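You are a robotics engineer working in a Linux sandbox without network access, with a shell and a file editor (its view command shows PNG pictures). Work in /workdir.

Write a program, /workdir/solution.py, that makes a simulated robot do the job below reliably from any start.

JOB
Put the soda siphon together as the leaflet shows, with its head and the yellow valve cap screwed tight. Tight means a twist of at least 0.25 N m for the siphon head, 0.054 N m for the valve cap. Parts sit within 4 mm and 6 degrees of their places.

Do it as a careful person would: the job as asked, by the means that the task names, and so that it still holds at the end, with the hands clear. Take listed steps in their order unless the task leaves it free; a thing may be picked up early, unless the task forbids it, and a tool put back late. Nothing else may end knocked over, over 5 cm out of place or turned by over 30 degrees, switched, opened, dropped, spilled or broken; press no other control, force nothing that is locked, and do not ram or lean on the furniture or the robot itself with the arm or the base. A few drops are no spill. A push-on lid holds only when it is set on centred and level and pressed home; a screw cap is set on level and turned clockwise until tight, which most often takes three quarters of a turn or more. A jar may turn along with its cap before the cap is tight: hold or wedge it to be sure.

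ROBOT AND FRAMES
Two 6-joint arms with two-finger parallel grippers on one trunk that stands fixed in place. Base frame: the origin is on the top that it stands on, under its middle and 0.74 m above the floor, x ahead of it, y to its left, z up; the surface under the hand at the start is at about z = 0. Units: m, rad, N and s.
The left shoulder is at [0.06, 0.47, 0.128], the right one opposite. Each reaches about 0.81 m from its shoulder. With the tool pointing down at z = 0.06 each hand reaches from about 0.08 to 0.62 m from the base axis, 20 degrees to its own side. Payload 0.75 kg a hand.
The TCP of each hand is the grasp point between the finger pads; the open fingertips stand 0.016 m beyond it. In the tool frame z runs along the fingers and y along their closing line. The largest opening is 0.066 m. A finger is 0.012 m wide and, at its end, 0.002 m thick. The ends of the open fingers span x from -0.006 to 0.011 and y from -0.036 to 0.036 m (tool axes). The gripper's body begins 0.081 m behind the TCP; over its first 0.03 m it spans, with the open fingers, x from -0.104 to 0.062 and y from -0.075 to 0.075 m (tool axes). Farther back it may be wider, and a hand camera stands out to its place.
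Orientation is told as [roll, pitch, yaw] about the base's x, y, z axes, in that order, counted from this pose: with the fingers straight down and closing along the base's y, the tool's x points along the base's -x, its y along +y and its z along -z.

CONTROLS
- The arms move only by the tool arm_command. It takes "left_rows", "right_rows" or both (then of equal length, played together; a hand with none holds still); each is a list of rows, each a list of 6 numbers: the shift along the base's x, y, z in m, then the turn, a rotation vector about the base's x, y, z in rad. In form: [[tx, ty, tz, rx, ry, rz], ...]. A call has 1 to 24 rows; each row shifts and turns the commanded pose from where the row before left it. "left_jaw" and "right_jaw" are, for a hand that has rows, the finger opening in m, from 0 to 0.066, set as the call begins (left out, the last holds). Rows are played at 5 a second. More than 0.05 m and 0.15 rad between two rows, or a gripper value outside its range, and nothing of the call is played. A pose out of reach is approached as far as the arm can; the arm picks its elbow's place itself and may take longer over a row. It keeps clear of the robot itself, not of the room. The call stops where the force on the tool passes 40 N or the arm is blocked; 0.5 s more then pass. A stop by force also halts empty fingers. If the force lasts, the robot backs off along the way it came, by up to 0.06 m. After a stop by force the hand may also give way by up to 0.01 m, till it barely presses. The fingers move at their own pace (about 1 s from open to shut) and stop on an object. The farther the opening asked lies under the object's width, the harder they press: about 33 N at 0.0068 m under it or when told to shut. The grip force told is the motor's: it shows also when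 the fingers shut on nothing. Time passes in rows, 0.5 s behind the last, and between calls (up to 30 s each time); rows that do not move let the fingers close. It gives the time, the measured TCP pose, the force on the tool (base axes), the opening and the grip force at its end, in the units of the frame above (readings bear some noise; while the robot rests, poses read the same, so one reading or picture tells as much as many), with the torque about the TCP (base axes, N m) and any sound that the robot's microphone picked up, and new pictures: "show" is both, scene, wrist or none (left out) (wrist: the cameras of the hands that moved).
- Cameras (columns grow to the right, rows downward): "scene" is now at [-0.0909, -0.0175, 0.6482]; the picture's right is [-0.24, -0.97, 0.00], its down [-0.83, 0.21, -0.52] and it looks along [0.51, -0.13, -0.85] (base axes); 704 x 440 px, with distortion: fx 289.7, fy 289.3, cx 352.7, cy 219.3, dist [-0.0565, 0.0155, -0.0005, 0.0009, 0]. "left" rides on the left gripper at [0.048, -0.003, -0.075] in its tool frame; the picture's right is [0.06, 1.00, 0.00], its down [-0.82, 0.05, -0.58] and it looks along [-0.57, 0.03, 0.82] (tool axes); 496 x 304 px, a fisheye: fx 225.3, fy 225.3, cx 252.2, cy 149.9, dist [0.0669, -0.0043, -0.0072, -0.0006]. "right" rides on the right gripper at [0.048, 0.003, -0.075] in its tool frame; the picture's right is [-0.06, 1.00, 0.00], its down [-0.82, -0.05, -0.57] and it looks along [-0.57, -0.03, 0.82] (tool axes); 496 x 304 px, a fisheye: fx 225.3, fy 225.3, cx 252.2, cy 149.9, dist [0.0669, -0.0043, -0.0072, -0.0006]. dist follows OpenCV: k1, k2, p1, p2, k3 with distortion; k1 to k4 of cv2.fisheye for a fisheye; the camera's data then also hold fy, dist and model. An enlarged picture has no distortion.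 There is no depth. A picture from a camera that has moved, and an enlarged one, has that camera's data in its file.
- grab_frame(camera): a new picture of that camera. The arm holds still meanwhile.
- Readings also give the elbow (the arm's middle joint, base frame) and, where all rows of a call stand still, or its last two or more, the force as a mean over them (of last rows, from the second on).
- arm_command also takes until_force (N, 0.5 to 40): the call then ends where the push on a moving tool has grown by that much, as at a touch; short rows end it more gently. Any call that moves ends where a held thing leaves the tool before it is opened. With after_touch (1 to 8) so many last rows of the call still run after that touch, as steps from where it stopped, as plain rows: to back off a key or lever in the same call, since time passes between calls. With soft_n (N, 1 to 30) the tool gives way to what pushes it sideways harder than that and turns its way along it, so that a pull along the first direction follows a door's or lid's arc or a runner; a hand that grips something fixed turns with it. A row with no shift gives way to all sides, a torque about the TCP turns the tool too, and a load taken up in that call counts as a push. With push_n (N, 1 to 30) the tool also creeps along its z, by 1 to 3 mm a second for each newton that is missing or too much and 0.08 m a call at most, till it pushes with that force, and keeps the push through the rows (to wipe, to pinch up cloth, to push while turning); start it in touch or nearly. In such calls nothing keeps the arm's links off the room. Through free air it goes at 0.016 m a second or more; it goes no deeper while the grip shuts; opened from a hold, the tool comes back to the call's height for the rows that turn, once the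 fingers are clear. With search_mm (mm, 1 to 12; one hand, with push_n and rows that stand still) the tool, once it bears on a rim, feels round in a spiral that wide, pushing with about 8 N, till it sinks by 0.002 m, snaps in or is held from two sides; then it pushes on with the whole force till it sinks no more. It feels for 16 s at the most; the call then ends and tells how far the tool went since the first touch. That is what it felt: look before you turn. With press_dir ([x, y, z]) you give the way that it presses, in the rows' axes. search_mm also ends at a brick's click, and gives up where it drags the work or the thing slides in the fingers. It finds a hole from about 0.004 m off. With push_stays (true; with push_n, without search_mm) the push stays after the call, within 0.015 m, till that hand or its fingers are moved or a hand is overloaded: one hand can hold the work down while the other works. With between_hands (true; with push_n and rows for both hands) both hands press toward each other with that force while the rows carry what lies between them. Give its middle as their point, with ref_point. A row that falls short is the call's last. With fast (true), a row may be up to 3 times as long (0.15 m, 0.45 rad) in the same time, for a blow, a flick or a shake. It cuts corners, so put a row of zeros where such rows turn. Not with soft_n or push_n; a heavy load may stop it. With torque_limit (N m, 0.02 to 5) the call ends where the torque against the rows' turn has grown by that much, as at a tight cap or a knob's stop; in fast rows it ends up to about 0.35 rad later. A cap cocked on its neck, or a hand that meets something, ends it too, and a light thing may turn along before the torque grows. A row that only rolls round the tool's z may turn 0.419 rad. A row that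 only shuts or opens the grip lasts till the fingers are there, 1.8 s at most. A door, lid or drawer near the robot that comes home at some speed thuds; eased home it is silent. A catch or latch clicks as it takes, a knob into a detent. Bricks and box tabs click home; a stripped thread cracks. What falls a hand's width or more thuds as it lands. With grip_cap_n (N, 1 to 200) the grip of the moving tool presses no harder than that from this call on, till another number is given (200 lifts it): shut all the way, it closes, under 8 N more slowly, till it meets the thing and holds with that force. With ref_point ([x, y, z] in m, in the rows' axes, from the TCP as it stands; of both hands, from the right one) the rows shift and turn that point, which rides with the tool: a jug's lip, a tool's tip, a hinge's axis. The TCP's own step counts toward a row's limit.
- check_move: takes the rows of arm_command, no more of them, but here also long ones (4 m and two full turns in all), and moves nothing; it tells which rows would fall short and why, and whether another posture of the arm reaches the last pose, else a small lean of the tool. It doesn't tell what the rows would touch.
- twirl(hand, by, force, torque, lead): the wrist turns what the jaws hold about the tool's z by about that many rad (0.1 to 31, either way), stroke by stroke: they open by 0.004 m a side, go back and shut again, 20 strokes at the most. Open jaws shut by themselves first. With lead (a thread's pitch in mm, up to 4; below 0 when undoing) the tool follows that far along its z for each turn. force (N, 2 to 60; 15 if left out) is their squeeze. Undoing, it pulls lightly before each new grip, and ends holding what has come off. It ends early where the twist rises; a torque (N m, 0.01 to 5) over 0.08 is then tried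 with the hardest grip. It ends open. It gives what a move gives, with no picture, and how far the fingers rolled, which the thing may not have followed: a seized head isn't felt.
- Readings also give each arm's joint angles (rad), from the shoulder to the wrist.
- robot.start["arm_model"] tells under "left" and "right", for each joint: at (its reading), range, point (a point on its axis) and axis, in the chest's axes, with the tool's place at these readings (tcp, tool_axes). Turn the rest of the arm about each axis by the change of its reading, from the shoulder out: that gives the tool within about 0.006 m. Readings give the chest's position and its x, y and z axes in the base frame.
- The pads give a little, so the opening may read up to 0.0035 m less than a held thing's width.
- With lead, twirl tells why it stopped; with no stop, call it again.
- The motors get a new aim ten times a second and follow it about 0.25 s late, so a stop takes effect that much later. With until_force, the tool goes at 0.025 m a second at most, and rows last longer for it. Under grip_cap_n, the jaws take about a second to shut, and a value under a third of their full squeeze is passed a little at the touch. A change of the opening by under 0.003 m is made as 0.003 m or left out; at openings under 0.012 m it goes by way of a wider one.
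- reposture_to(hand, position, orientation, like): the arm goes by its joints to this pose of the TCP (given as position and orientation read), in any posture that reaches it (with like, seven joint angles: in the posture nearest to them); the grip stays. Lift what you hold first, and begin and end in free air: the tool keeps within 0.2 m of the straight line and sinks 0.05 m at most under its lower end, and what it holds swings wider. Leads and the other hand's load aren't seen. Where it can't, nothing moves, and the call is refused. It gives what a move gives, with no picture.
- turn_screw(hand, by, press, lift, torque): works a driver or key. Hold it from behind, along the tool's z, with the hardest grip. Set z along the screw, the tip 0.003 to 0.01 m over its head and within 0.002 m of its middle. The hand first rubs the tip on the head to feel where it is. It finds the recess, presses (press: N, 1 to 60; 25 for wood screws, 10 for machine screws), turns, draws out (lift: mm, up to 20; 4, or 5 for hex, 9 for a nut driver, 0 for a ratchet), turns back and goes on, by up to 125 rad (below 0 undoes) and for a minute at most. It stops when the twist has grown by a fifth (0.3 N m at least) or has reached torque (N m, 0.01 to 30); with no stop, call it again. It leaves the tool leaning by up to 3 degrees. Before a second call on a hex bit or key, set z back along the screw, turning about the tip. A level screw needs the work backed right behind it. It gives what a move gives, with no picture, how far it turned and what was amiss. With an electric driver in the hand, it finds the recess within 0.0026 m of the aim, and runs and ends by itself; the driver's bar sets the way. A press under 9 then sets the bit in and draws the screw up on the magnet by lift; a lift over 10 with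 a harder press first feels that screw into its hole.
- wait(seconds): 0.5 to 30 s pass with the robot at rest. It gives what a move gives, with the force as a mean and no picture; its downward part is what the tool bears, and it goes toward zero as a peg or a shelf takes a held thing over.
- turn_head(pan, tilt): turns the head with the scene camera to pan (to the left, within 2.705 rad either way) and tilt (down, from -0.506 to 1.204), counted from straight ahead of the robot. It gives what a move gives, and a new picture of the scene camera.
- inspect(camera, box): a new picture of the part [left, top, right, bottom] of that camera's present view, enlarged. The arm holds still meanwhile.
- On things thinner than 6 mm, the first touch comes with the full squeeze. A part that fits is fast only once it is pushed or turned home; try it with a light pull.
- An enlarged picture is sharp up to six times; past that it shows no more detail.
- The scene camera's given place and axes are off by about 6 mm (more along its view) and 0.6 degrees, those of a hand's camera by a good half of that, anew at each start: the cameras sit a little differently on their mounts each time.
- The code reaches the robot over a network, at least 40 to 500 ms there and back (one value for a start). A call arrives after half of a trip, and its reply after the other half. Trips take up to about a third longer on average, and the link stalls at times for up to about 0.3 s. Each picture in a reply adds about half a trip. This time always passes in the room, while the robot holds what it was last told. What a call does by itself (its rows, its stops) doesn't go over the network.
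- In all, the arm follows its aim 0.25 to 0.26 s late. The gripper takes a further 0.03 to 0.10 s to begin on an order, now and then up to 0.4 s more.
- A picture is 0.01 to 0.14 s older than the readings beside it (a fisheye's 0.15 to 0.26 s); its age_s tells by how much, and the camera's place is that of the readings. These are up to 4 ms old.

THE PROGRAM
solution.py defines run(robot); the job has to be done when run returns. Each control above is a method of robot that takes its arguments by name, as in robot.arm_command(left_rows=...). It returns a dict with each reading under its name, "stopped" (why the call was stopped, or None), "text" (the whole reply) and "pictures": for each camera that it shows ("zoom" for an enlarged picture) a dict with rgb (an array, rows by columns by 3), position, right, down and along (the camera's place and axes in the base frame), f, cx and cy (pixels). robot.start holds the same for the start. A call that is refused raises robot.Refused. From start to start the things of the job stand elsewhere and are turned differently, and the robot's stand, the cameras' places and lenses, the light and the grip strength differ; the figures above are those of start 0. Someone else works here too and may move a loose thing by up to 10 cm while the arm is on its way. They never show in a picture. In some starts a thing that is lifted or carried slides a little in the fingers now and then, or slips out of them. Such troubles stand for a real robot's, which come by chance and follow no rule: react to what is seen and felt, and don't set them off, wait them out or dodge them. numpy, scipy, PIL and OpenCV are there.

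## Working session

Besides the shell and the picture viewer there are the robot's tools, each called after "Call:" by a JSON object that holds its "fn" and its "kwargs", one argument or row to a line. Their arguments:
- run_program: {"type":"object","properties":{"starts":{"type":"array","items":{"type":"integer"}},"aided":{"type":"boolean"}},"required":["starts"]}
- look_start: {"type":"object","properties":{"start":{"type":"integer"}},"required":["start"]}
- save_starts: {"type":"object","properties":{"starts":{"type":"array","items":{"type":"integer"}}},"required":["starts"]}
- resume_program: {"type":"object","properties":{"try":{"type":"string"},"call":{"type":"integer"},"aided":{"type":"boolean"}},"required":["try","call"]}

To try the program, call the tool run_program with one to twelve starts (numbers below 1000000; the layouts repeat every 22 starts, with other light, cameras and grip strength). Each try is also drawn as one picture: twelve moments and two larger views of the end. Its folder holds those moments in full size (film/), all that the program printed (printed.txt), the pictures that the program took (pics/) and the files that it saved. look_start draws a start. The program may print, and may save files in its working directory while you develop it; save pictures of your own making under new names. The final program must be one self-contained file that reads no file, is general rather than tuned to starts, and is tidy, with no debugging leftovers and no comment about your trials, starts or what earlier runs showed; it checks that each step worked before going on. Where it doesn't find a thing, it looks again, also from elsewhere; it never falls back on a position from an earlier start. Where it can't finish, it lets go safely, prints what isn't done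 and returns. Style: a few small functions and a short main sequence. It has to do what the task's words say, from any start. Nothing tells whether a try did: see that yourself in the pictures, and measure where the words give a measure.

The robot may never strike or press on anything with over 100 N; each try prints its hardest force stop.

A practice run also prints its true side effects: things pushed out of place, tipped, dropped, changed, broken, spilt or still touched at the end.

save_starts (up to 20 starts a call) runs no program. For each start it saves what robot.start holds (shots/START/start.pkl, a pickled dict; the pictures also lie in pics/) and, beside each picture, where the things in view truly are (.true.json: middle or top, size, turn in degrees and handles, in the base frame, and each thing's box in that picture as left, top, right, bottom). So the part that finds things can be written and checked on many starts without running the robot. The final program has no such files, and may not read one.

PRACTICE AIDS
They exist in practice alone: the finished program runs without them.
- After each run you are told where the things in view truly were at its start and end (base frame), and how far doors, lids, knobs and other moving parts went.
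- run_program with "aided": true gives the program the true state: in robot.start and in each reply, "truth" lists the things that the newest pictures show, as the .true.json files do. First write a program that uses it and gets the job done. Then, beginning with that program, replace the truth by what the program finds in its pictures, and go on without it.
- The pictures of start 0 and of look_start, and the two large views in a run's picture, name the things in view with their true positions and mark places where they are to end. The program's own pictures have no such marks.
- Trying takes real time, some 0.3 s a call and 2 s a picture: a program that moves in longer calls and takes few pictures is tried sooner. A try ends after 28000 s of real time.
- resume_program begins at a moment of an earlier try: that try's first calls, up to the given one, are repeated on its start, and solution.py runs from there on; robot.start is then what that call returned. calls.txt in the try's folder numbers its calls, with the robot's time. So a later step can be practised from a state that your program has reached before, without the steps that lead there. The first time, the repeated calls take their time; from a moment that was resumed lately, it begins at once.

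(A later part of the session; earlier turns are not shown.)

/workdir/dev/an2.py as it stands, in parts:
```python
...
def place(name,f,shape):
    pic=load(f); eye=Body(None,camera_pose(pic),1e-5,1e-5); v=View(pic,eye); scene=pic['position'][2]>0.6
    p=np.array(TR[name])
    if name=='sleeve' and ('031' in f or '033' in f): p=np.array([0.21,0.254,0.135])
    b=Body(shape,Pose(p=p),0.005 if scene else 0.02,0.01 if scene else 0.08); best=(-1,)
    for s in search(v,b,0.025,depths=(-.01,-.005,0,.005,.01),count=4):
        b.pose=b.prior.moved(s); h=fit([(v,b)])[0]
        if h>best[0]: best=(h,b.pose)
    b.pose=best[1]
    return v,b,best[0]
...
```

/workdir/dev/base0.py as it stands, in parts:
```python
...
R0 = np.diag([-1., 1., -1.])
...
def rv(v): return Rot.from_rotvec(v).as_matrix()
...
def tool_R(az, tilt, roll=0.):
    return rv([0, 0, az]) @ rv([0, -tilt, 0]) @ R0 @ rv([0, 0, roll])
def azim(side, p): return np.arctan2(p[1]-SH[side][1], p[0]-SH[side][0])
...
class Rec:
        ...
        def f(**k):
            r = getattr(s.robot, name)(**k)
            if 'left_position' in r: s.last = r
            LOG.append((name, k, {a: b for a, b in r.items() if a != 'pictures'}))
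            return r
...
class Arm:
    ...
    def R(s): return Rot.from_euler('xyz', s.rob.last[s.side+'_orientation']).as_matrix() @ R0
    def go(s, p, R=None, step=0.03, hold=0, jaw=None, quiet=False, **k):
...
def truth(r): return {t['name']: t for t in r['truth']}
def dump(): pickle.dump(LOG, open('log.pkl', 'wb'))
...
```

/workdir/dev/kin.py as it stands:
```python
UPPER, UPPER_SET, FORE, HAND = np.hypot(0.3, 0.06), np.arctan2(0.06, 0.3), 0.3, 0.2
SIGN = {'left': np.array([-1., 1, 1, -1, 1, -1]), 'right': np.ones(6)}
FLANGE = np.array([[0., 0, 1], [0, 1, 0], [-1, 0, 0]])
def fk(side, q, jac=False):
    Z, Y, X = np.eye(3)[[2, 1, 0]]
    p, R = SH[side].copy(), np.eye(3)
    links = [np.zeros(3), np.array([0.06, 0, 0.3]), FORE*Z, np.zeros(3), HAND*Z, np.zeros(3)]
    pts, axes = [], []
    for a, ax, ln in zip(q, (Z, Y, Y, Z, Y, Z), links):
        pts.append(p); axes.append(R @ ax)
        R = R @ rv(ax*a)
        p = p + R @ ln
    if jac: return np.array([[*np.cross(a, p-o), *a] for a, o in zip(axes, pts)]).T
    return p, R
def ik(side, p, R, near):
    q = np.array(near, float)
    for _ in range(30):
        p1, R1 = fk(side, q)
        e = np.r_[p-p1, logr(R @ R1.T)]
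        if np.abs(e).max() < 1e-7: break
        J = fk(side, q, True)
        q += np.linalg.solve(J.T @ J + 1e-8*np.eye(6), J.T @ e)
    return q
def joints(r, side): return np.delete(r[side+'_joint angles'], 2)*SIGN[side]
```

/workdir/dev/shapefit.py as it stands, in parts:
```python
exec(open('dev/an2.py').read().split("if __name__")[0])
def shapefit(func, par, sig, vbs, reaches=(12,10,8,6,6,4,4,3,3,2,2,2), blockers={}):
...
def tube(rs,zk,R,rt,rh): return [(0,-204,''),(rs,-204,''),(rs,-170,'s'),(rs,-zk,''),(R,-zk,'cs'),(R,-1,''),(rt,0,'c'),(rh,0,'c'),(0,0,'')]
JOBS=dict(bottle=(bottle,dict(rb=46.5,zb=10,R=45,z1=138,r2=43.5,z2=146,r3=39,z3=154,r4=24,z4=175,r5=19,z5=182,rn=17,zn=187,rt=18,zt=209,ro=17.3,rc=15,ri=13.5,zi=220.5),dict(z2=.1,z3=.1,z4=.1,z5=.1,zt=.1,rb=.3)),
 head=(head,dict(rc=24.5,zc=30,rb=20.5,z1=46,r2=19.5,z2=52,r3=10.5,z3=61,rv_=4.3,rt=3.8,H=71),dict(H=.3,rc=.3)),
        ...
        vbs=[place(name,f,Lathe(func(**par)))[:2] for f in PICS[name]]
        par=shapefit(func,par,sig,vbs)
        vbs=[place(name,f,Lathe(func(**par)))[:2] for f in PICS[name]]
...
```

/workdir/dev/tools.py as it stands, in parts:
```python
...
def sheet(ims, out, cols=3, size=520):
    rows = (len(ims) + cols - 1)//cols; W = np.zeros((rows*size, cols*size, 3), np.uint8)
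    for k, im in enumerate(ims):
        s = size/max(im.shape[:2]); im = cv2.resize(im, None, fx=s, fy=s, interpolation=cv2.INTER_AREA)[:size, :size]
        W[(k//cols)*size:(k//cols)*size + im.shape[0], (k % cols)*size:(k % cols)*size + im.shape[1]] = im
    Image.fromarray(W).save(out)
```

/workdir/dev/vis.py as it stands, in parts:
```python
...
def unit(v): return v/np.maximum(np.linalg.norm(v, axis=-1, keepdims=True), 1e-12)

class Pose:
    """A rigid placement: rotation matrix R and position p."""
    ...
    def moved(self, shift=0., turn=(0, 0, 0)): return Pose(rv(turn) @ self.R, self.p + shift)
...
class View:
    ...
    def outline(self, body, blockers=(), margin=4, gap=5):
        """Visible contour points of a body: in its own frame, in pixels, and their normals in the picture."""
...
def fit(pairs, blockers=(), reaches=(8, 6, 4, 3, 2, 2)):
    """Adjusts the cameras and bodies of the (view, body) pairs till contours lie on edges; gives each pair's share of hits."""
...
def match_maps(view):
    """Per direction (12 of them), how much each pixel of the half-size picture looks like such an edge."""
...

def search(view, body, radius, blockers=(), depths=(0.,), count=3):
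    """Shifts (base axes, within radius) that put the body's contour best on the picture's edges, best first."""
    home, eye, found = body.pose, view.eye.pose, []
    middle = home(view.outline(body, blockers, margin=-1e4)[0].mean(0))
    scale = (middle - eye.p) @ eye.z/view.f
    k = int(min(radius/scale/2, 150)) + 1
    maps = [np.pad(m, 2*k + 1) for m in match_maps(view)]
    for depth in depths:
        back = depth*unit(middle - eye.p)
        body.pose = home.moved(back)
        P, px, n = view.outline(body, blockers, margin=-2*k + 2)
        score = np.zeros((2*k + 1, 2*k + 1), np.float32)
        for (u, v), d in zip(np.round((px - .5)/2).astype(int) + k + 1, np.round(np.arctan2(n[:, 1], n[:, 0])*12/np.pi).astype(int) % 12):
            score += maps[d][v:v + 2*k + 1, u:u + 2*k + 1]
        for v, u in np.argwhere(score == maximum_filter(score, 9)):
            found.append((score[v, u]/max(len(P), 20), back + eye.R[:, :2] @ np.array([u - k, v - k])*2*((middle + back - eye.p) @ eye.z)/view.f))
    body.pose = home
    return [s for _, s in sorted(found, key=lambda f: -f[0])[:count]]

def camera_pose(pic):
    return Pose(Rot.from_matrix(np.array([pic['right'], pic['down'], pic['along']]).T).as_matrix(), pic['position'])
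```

View /workdir/v/a.png

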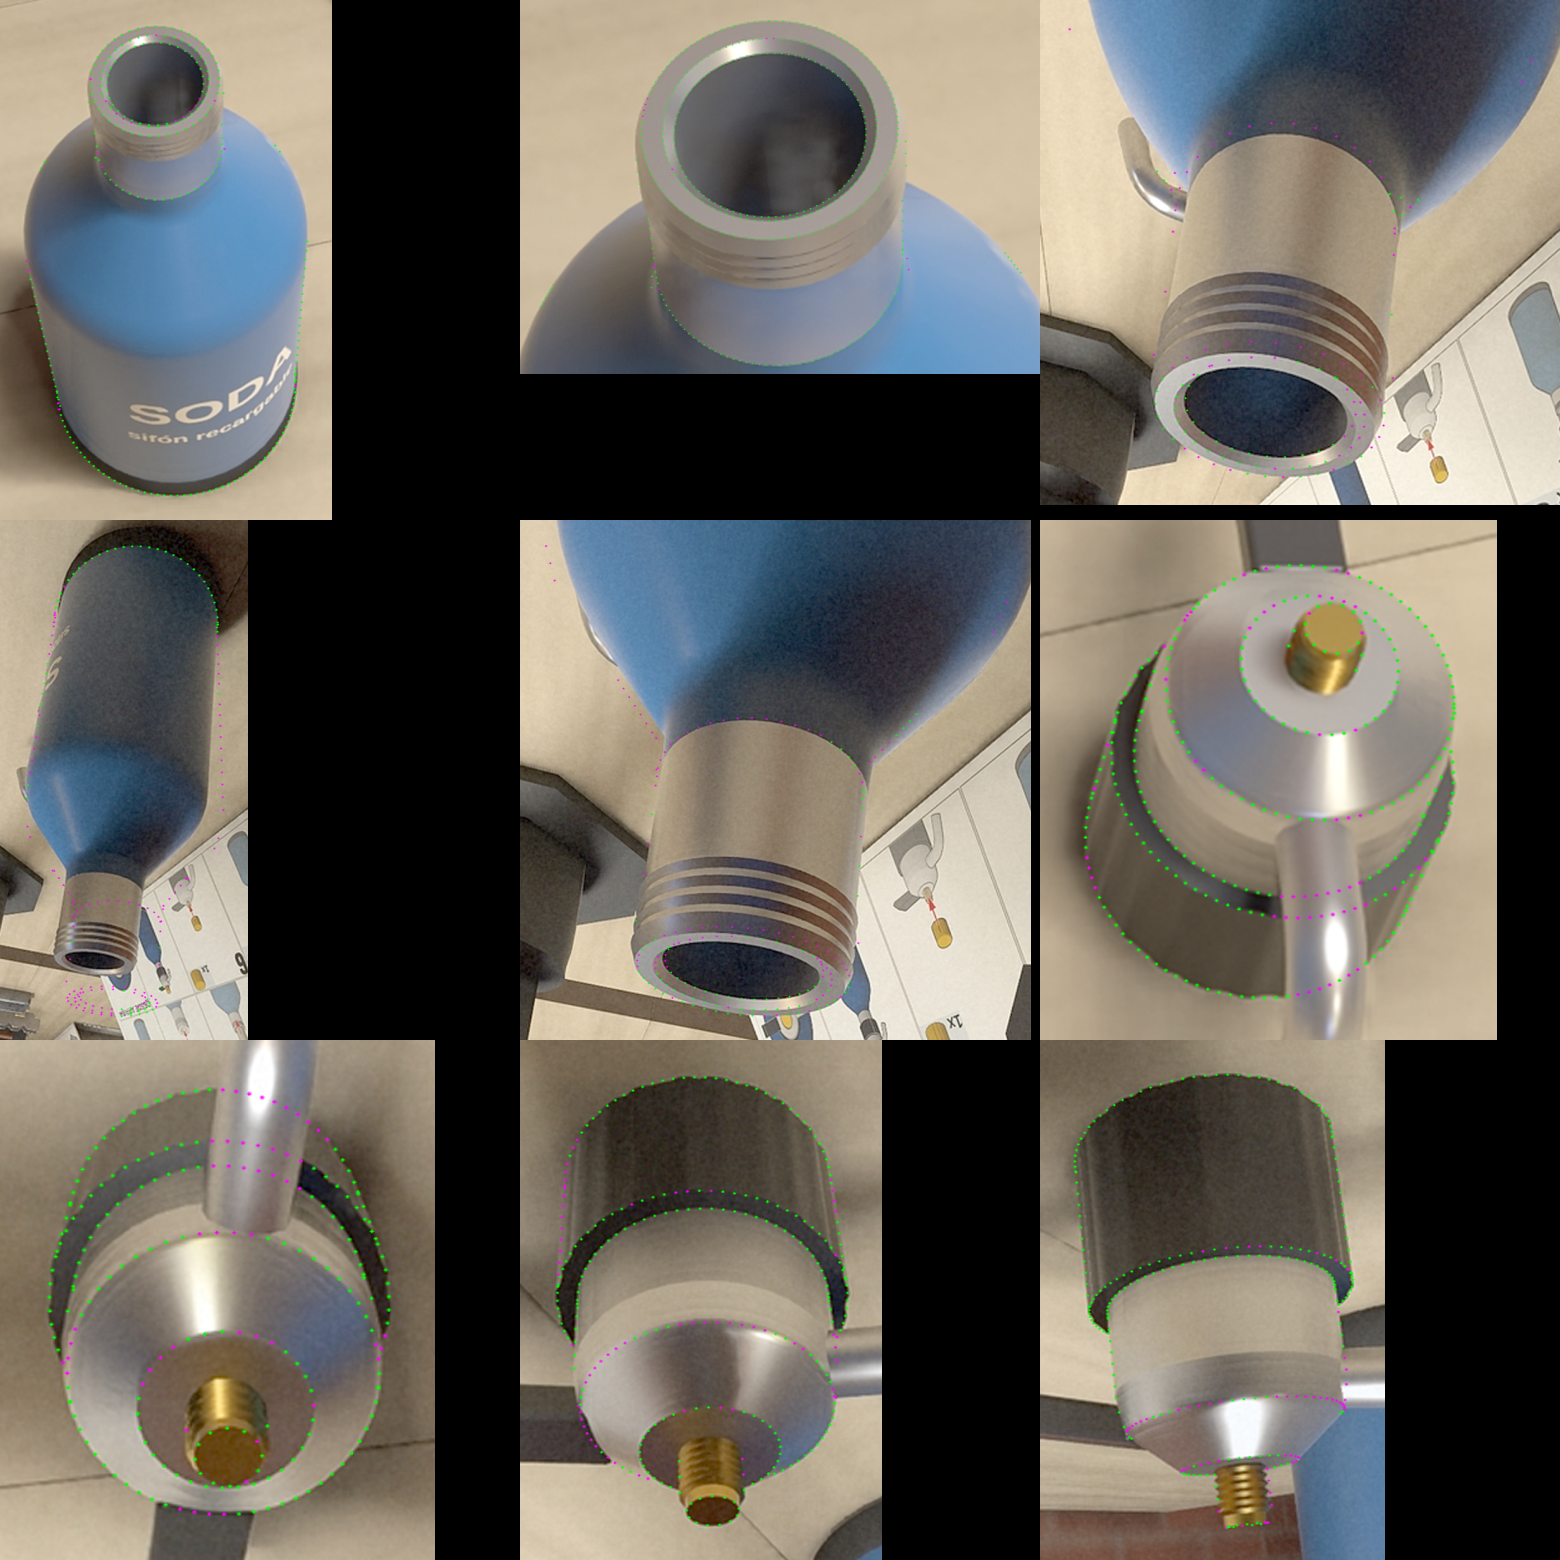

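```bash
cd /workdir; python3 - <<'EOF'
s=open('dev/vis.py').read()
a=s.index('def search('); b=s.index('def camera_pose')
s=s[:a]+'''def search(view, body, radius, depth, turn, blockers=(), tries=30, keep=5):
    """Finds the body near its present pose: up to radius across the view, depth along it, and turned by up to turn.
    Leaves it at the best pose and gives its share of hits."""
    home, prior, eye = body.pose, body.prior, view.eye.pose
    seen = view.outline(body, blockers)[0]
    if len(seen) < 8:
        seen = view.outline(body, blockers, margin=-1e4)[0]
    if len(seen) < 8:
        return 0.
    middle = home(seen.mean(0))
    scale = (middle - eye.p) @ eye.z/view.f
    k = int(np.clip(radius/scale/2, 1, 150)) + 1
    maps = [np.pad(m, 2*k + 1) for m in match_maps(view)]
    found = []
    for sample in (0.5 + np.outer(np.arange(tries), [0.8192, 0.6710, 0.5497])) % 1*2 - 1:
        tilt = Pose(rv(home.R @ np.r_[turn*sample[1:], 0]), middle + depth*sample[0]*unit(middle - eye.p))
        body.pose = tilt @ home.moved(-middle)
        P, px, n = view.outline(body, blockers, margin=2 - 2*k, gap=10)
        score = np.zeros((2*k + 1, 2*k + 1), np.float32)
        bins = np.round(np.arctan2(n[:, 1], n[:, 0])*12/np.pi).astype(int) % 12
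        for (u, v), d in zip(np.round((px - .5)/2).astype(int) + k + 1, bins):
            score += maps[d][v:v + 2*k + 1, u:u + 2*k + 1]
        v, u = np.unravel_index(score.argmax(), score.shape)
        shift = eye.R[:, :2] @ np.array([u - k, v - k])*2*((tilt.p - eye.p) @ eye.z)/view.f
        found.append((score[v, u]/max(len(P), 20), body.pose.moved(shift)))
    best = (0., home)
    for _, pose in sorted(found, key=lambda f: -f[0])[:keep]:
        view.eye.pose, body.pose = eye, pose
        hits = fit([(view, body)], blockers)[0]
        if hits > best[0]:
            best = (hits, body.pose, view.eye.pose)
    body.pose, view.eye.pose = best[1], best[2] if best[0] else eye
    return best[0]

'''+s[b:]
open('dev/vis.py','w').write(s)
s=open('dev/an2.py').read()
a=s.index('    for s in search'); b=s.index("if __name__")
s=s[:a]+'''    h=search(v,b,0.025,0.015,0.01 if scene else 0.09)
    return v,b,h
'''+s[b:]
open('dev/an2.py','w').write(s)
s=open('dev/shapefit.py').read()
s=s.replace("rb=46.5,zb=10,R=45,z1=138,r2=43.5,z2=146,r3=39,z3=154,r4=24,z4=175,r5=19,z5=182,rn=17,zn=187,rt=18,zt=209,ro=17.3,","rb=46.5,zb=9,R=45.5,z1=134,r2=42,z2=146,r3=36,z3=154,r4=23,z4=172,r5=19,z5=180,rn=18.5,zn=186,rt=19,zt=209,ro=18,")
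s=s.replace("par=shapefit(func,par,sig,vbs)","par=shapefit(func,par,sig,vbs,(6,6,4,4,3,3))")
open('dev/shapefit.py','w').write(s)
EOF
time python3 dev/shapefit.py bottle sleeve ring cap tube | grep -v '^   '
```

```text
rb=46.22, zb=15.12, R=46.08, z1=134.45, r2=41.99, z2=145.99, r3=35.28, z3=154.00, r4=21.95, z4=172.00, r5=18.63, z5=180.00, rn=18.56, zn=185.79, rt=19.09, zt=209.00, ro=18.04, rc=15.03, ri=13.53, zi=220.48
[0.15 0.32 0.14 0.4  0.12 0.1  0.19 0.1  0.2  0.1  0.15 0.1  0.07 0.14 0.1  0.1  0.07 0.06 0.05 0.04] [0.93 0.97 0.92 0.76 0.87]
rb=46.11, zb=15.17, R=46.01, z1=134.60, r2=41.97, z2=145.99, r3=35.33, z3=154.00, r4=22.01, z4=172.00, r5=18.62, z5=179.99, rn=18.53, zn=185.84, rt=19.08, zt=209.00, ro=18.01, rc=15.01, ri=13.51, zi=220.48
[0.16 0.33 0.14 0.41 0.13 0.1  0.2  0.1  0.22 0.1  0.16 0.1  0.08 0.15 0.09 0.1  0.07 0.06 0.06 0.04] [0.93 0.98 0.92 0.76 0.88]
Ls=54.32, rs=12.83, zf=5.07, R=17.51, rc=10.60, ri=9.42, zi=1.24
[0.22 0.03 0.04 0.02 0.03 0.03 0.04] [0.78 0.79 0.7  0.88 0.33]
Ls=53.99, rs=12.85, zf=5.07, R=17.52, rc=10.61, ri=9.42, zi=1.25
[0.22 0.03 0.04 0.02 0.03 0.03 0.04] [0.78 0.78 0.7  0.87 0.42]
zf=8.02, R=17.50, rc=6.19, ri=4.68, zi=1.52
[0.07 0.02 0.04 0.05 0.07] [0.9  0.89 0.9 ]
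zf=8.01, R=17.50, rc=6.20, ri=4.69, zi=1.52
[0.07 0.02 0.04 0.05 0.07] [0.9  0.89 0.9 ]
R=9.99, R2=9.76, zs=16.36, rt=9.00, H=18.00
[0.04 0.06 0.23 0.01 0.01] [0.96 0.89]
R=9.99, R2=9.75, zs=16.38, rt=9.00, H=18.00
[0.04 0.07 0.25 0.01 0.01] [0.98 0.88]
rs=4.06, zk=13.50, R=9.01, rt=8.86, rh=2.55
[0.04 0.21 0.04 0.06 0.1 ] [0.92 0.94]
rs=4.06, zk=13.45, R=9.02, rt=8.87, rh=2.51
[0.04 0.21 0.04 0.06 0.12] [0.92 0.94]
real	0m13.080s
user	0m13.003s
sys	0m0.292s
```

View /workdir/v/a.png

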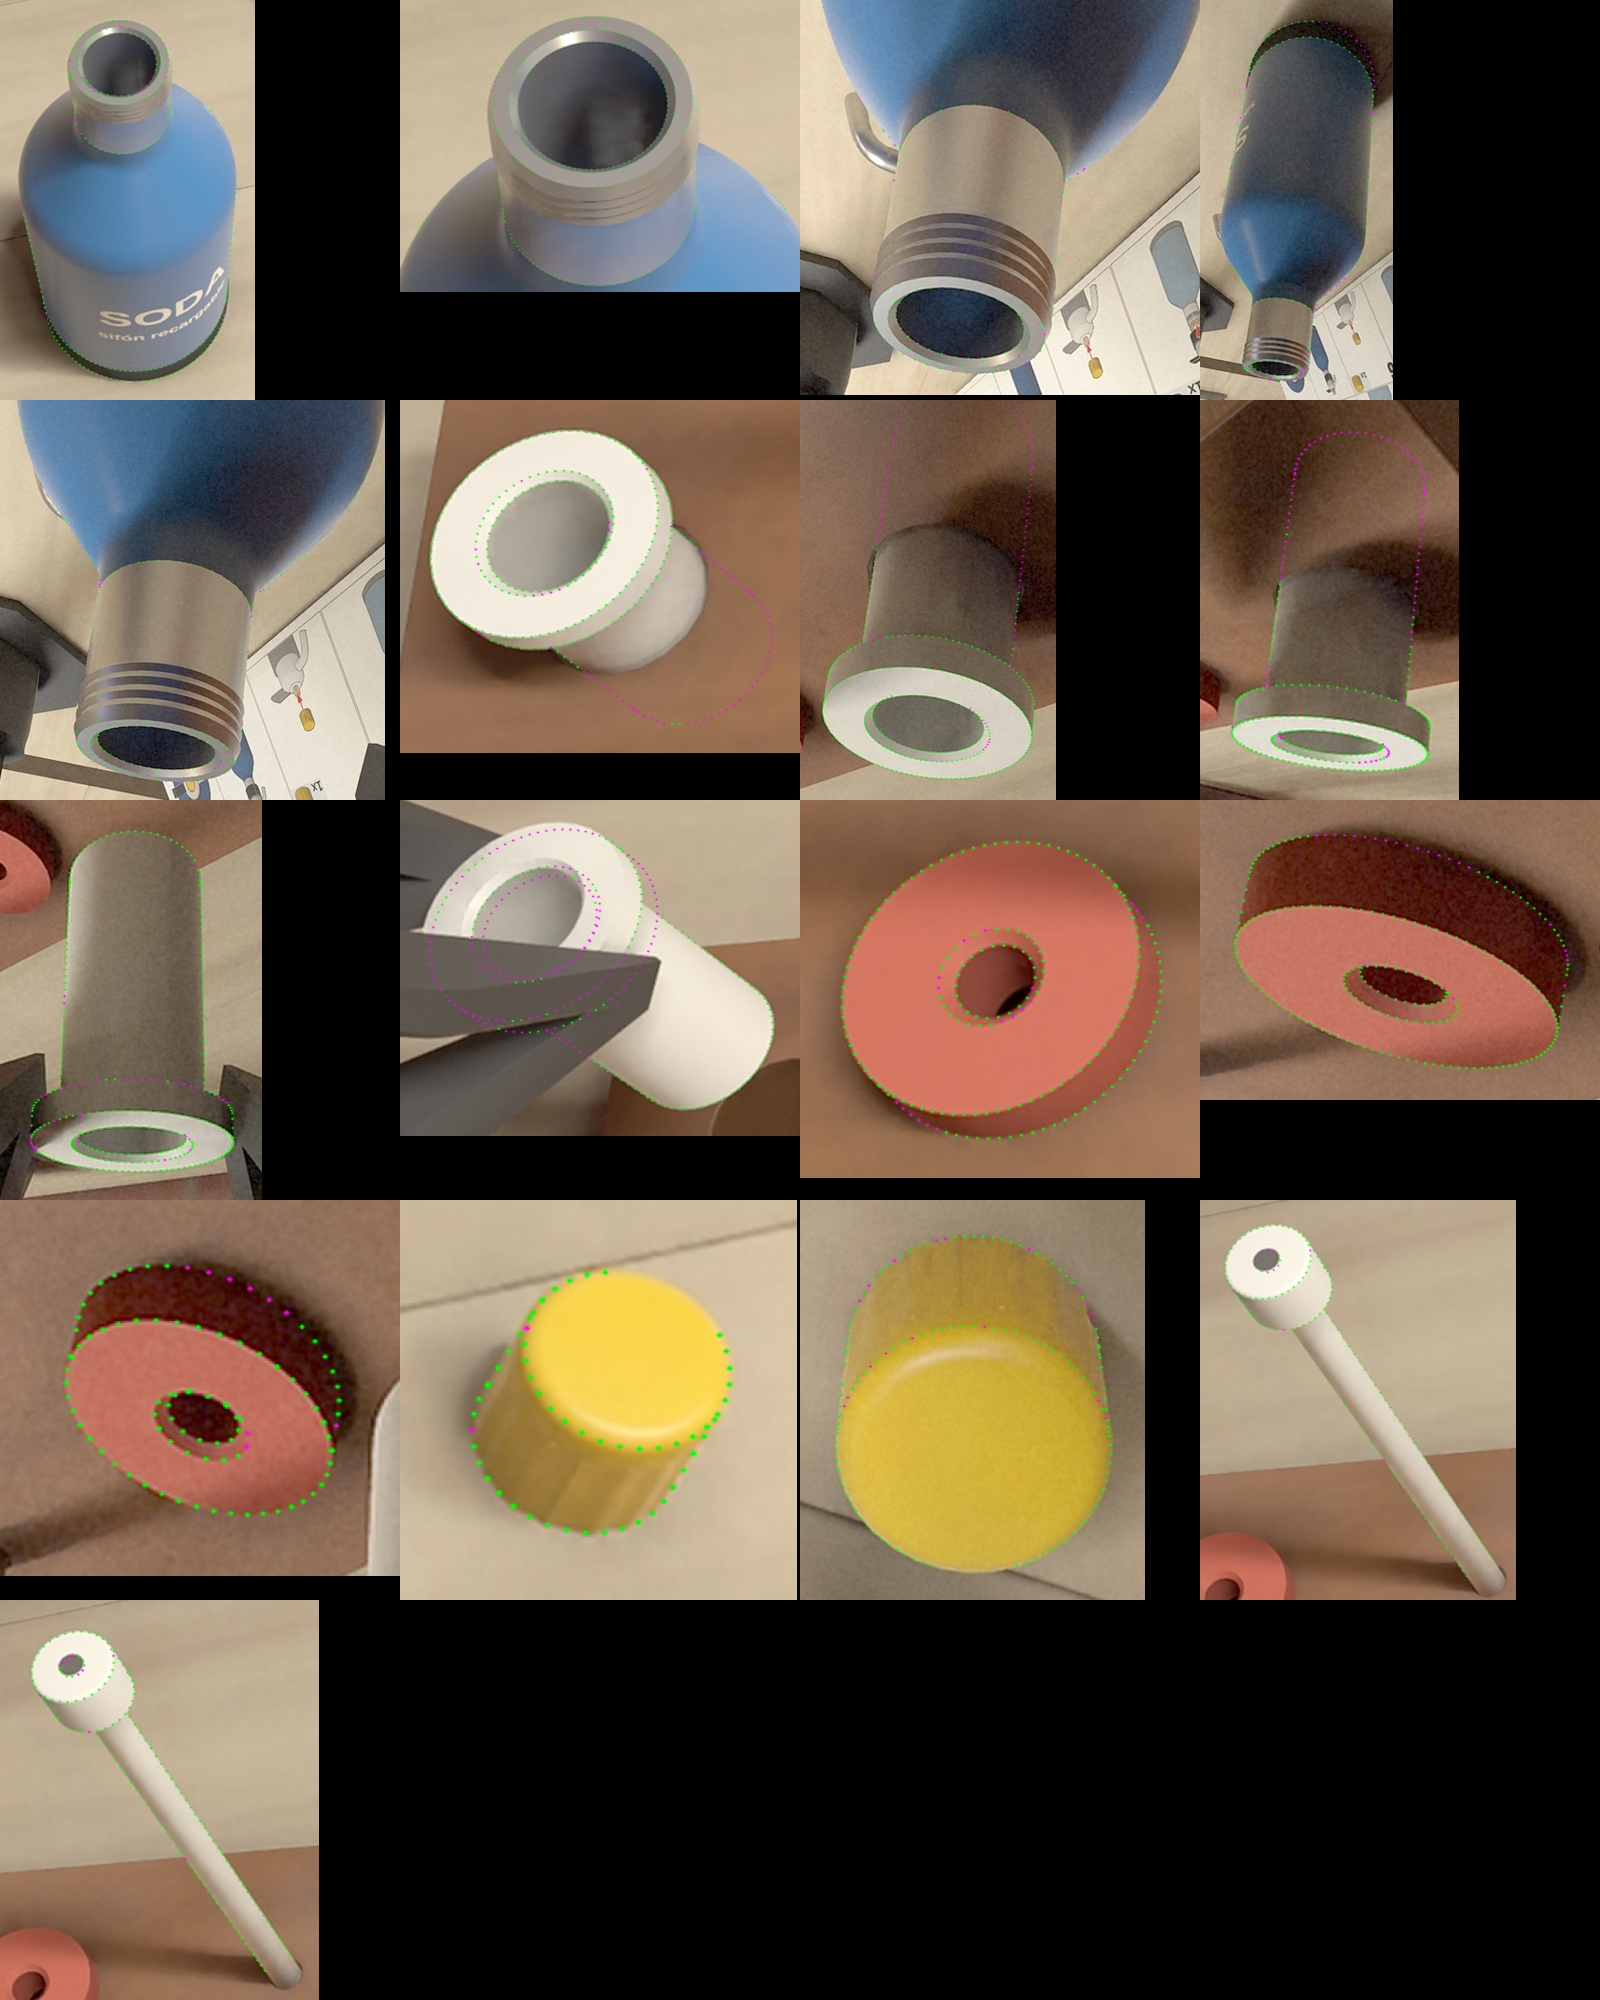

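```bash
cd /workdir
cat > dev/e3.py <<'EOF'
def run(robot):
    rob = Rec(robot); T = truth(robot.start)
    L, Rr = Arm(rob, 'left'), Arm(rob, 'right')
    L.cR = Rr.cR = R0
    def wig(A):
        q0 = ik(A.side, A.cp, A.cR, joints(rob.last, A.side)); E = []
        for d in (0.05, -0.05, 0.05, 0):
            qc = q0 + d*np.array([1, 1, -1, 1, -1, 1]); r = A.go(*fk(A.side, qc), step=0.015, quiet=True, hold=1)
            E.append((qc - joints(r, A.side))*[1, 1, -1, 1, -1, 1])
        E = np.array(E)*1e3
        print(A.side, q0.round(2), 'half', ((E[2]-E[1])/2).round(1), 'mid', ((E[2]+E[1])/2*[1, 1, -1, 1, -1, 1]).round(1), 'rep', (E[2]-E[0]).round(1))
    for A, p in ((L, [0.27, 0.45, 0.27]), (Rr, [0.22, -0.45, 0.34])):
        A.go([A.cp[0]-0.03, A.cp[1], 0.32], quiet=True); A.go([p[0], p[1], 0.33], quiet=True); A.go(p, tool_R(0, -0.1), quiet=True)
        wig(A)
        for w in (0.066, 0.04, 0.015):
            A.go(A.cp, jaw=w, hold=4, quiet=True)
            rob.inspect(camera=A.side, box=[130, 60, 375, 304])
        A.go(A.cp, jaw=0.066, hold=4, quiet=True)
    rob.turn_head(pan=0.0, tilt=1.15)
    b = np.array(T['siphon bottle']['centre'])
    for p, t in (([0.2, 0.25, 0.33], 0.8), (b+[0, 0, 0.21], 0.8), (b+[0, 0, 0.33], 1.1)):
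        L.go(p, tool_R(azim('left', p), t), quiet=True); wig(L)
    L.go([0.2, 0.25, 0.36], tool_R(-1, 0.8), quiet=True)
    Rr.go([0.15, -0.1, 0.31], R0, quiet=True); wig(Rr)
    dump()
EOF
cat dev/base0.py dev/kin.py dev/e3.py > solution.py
```

```text
(no output)
```

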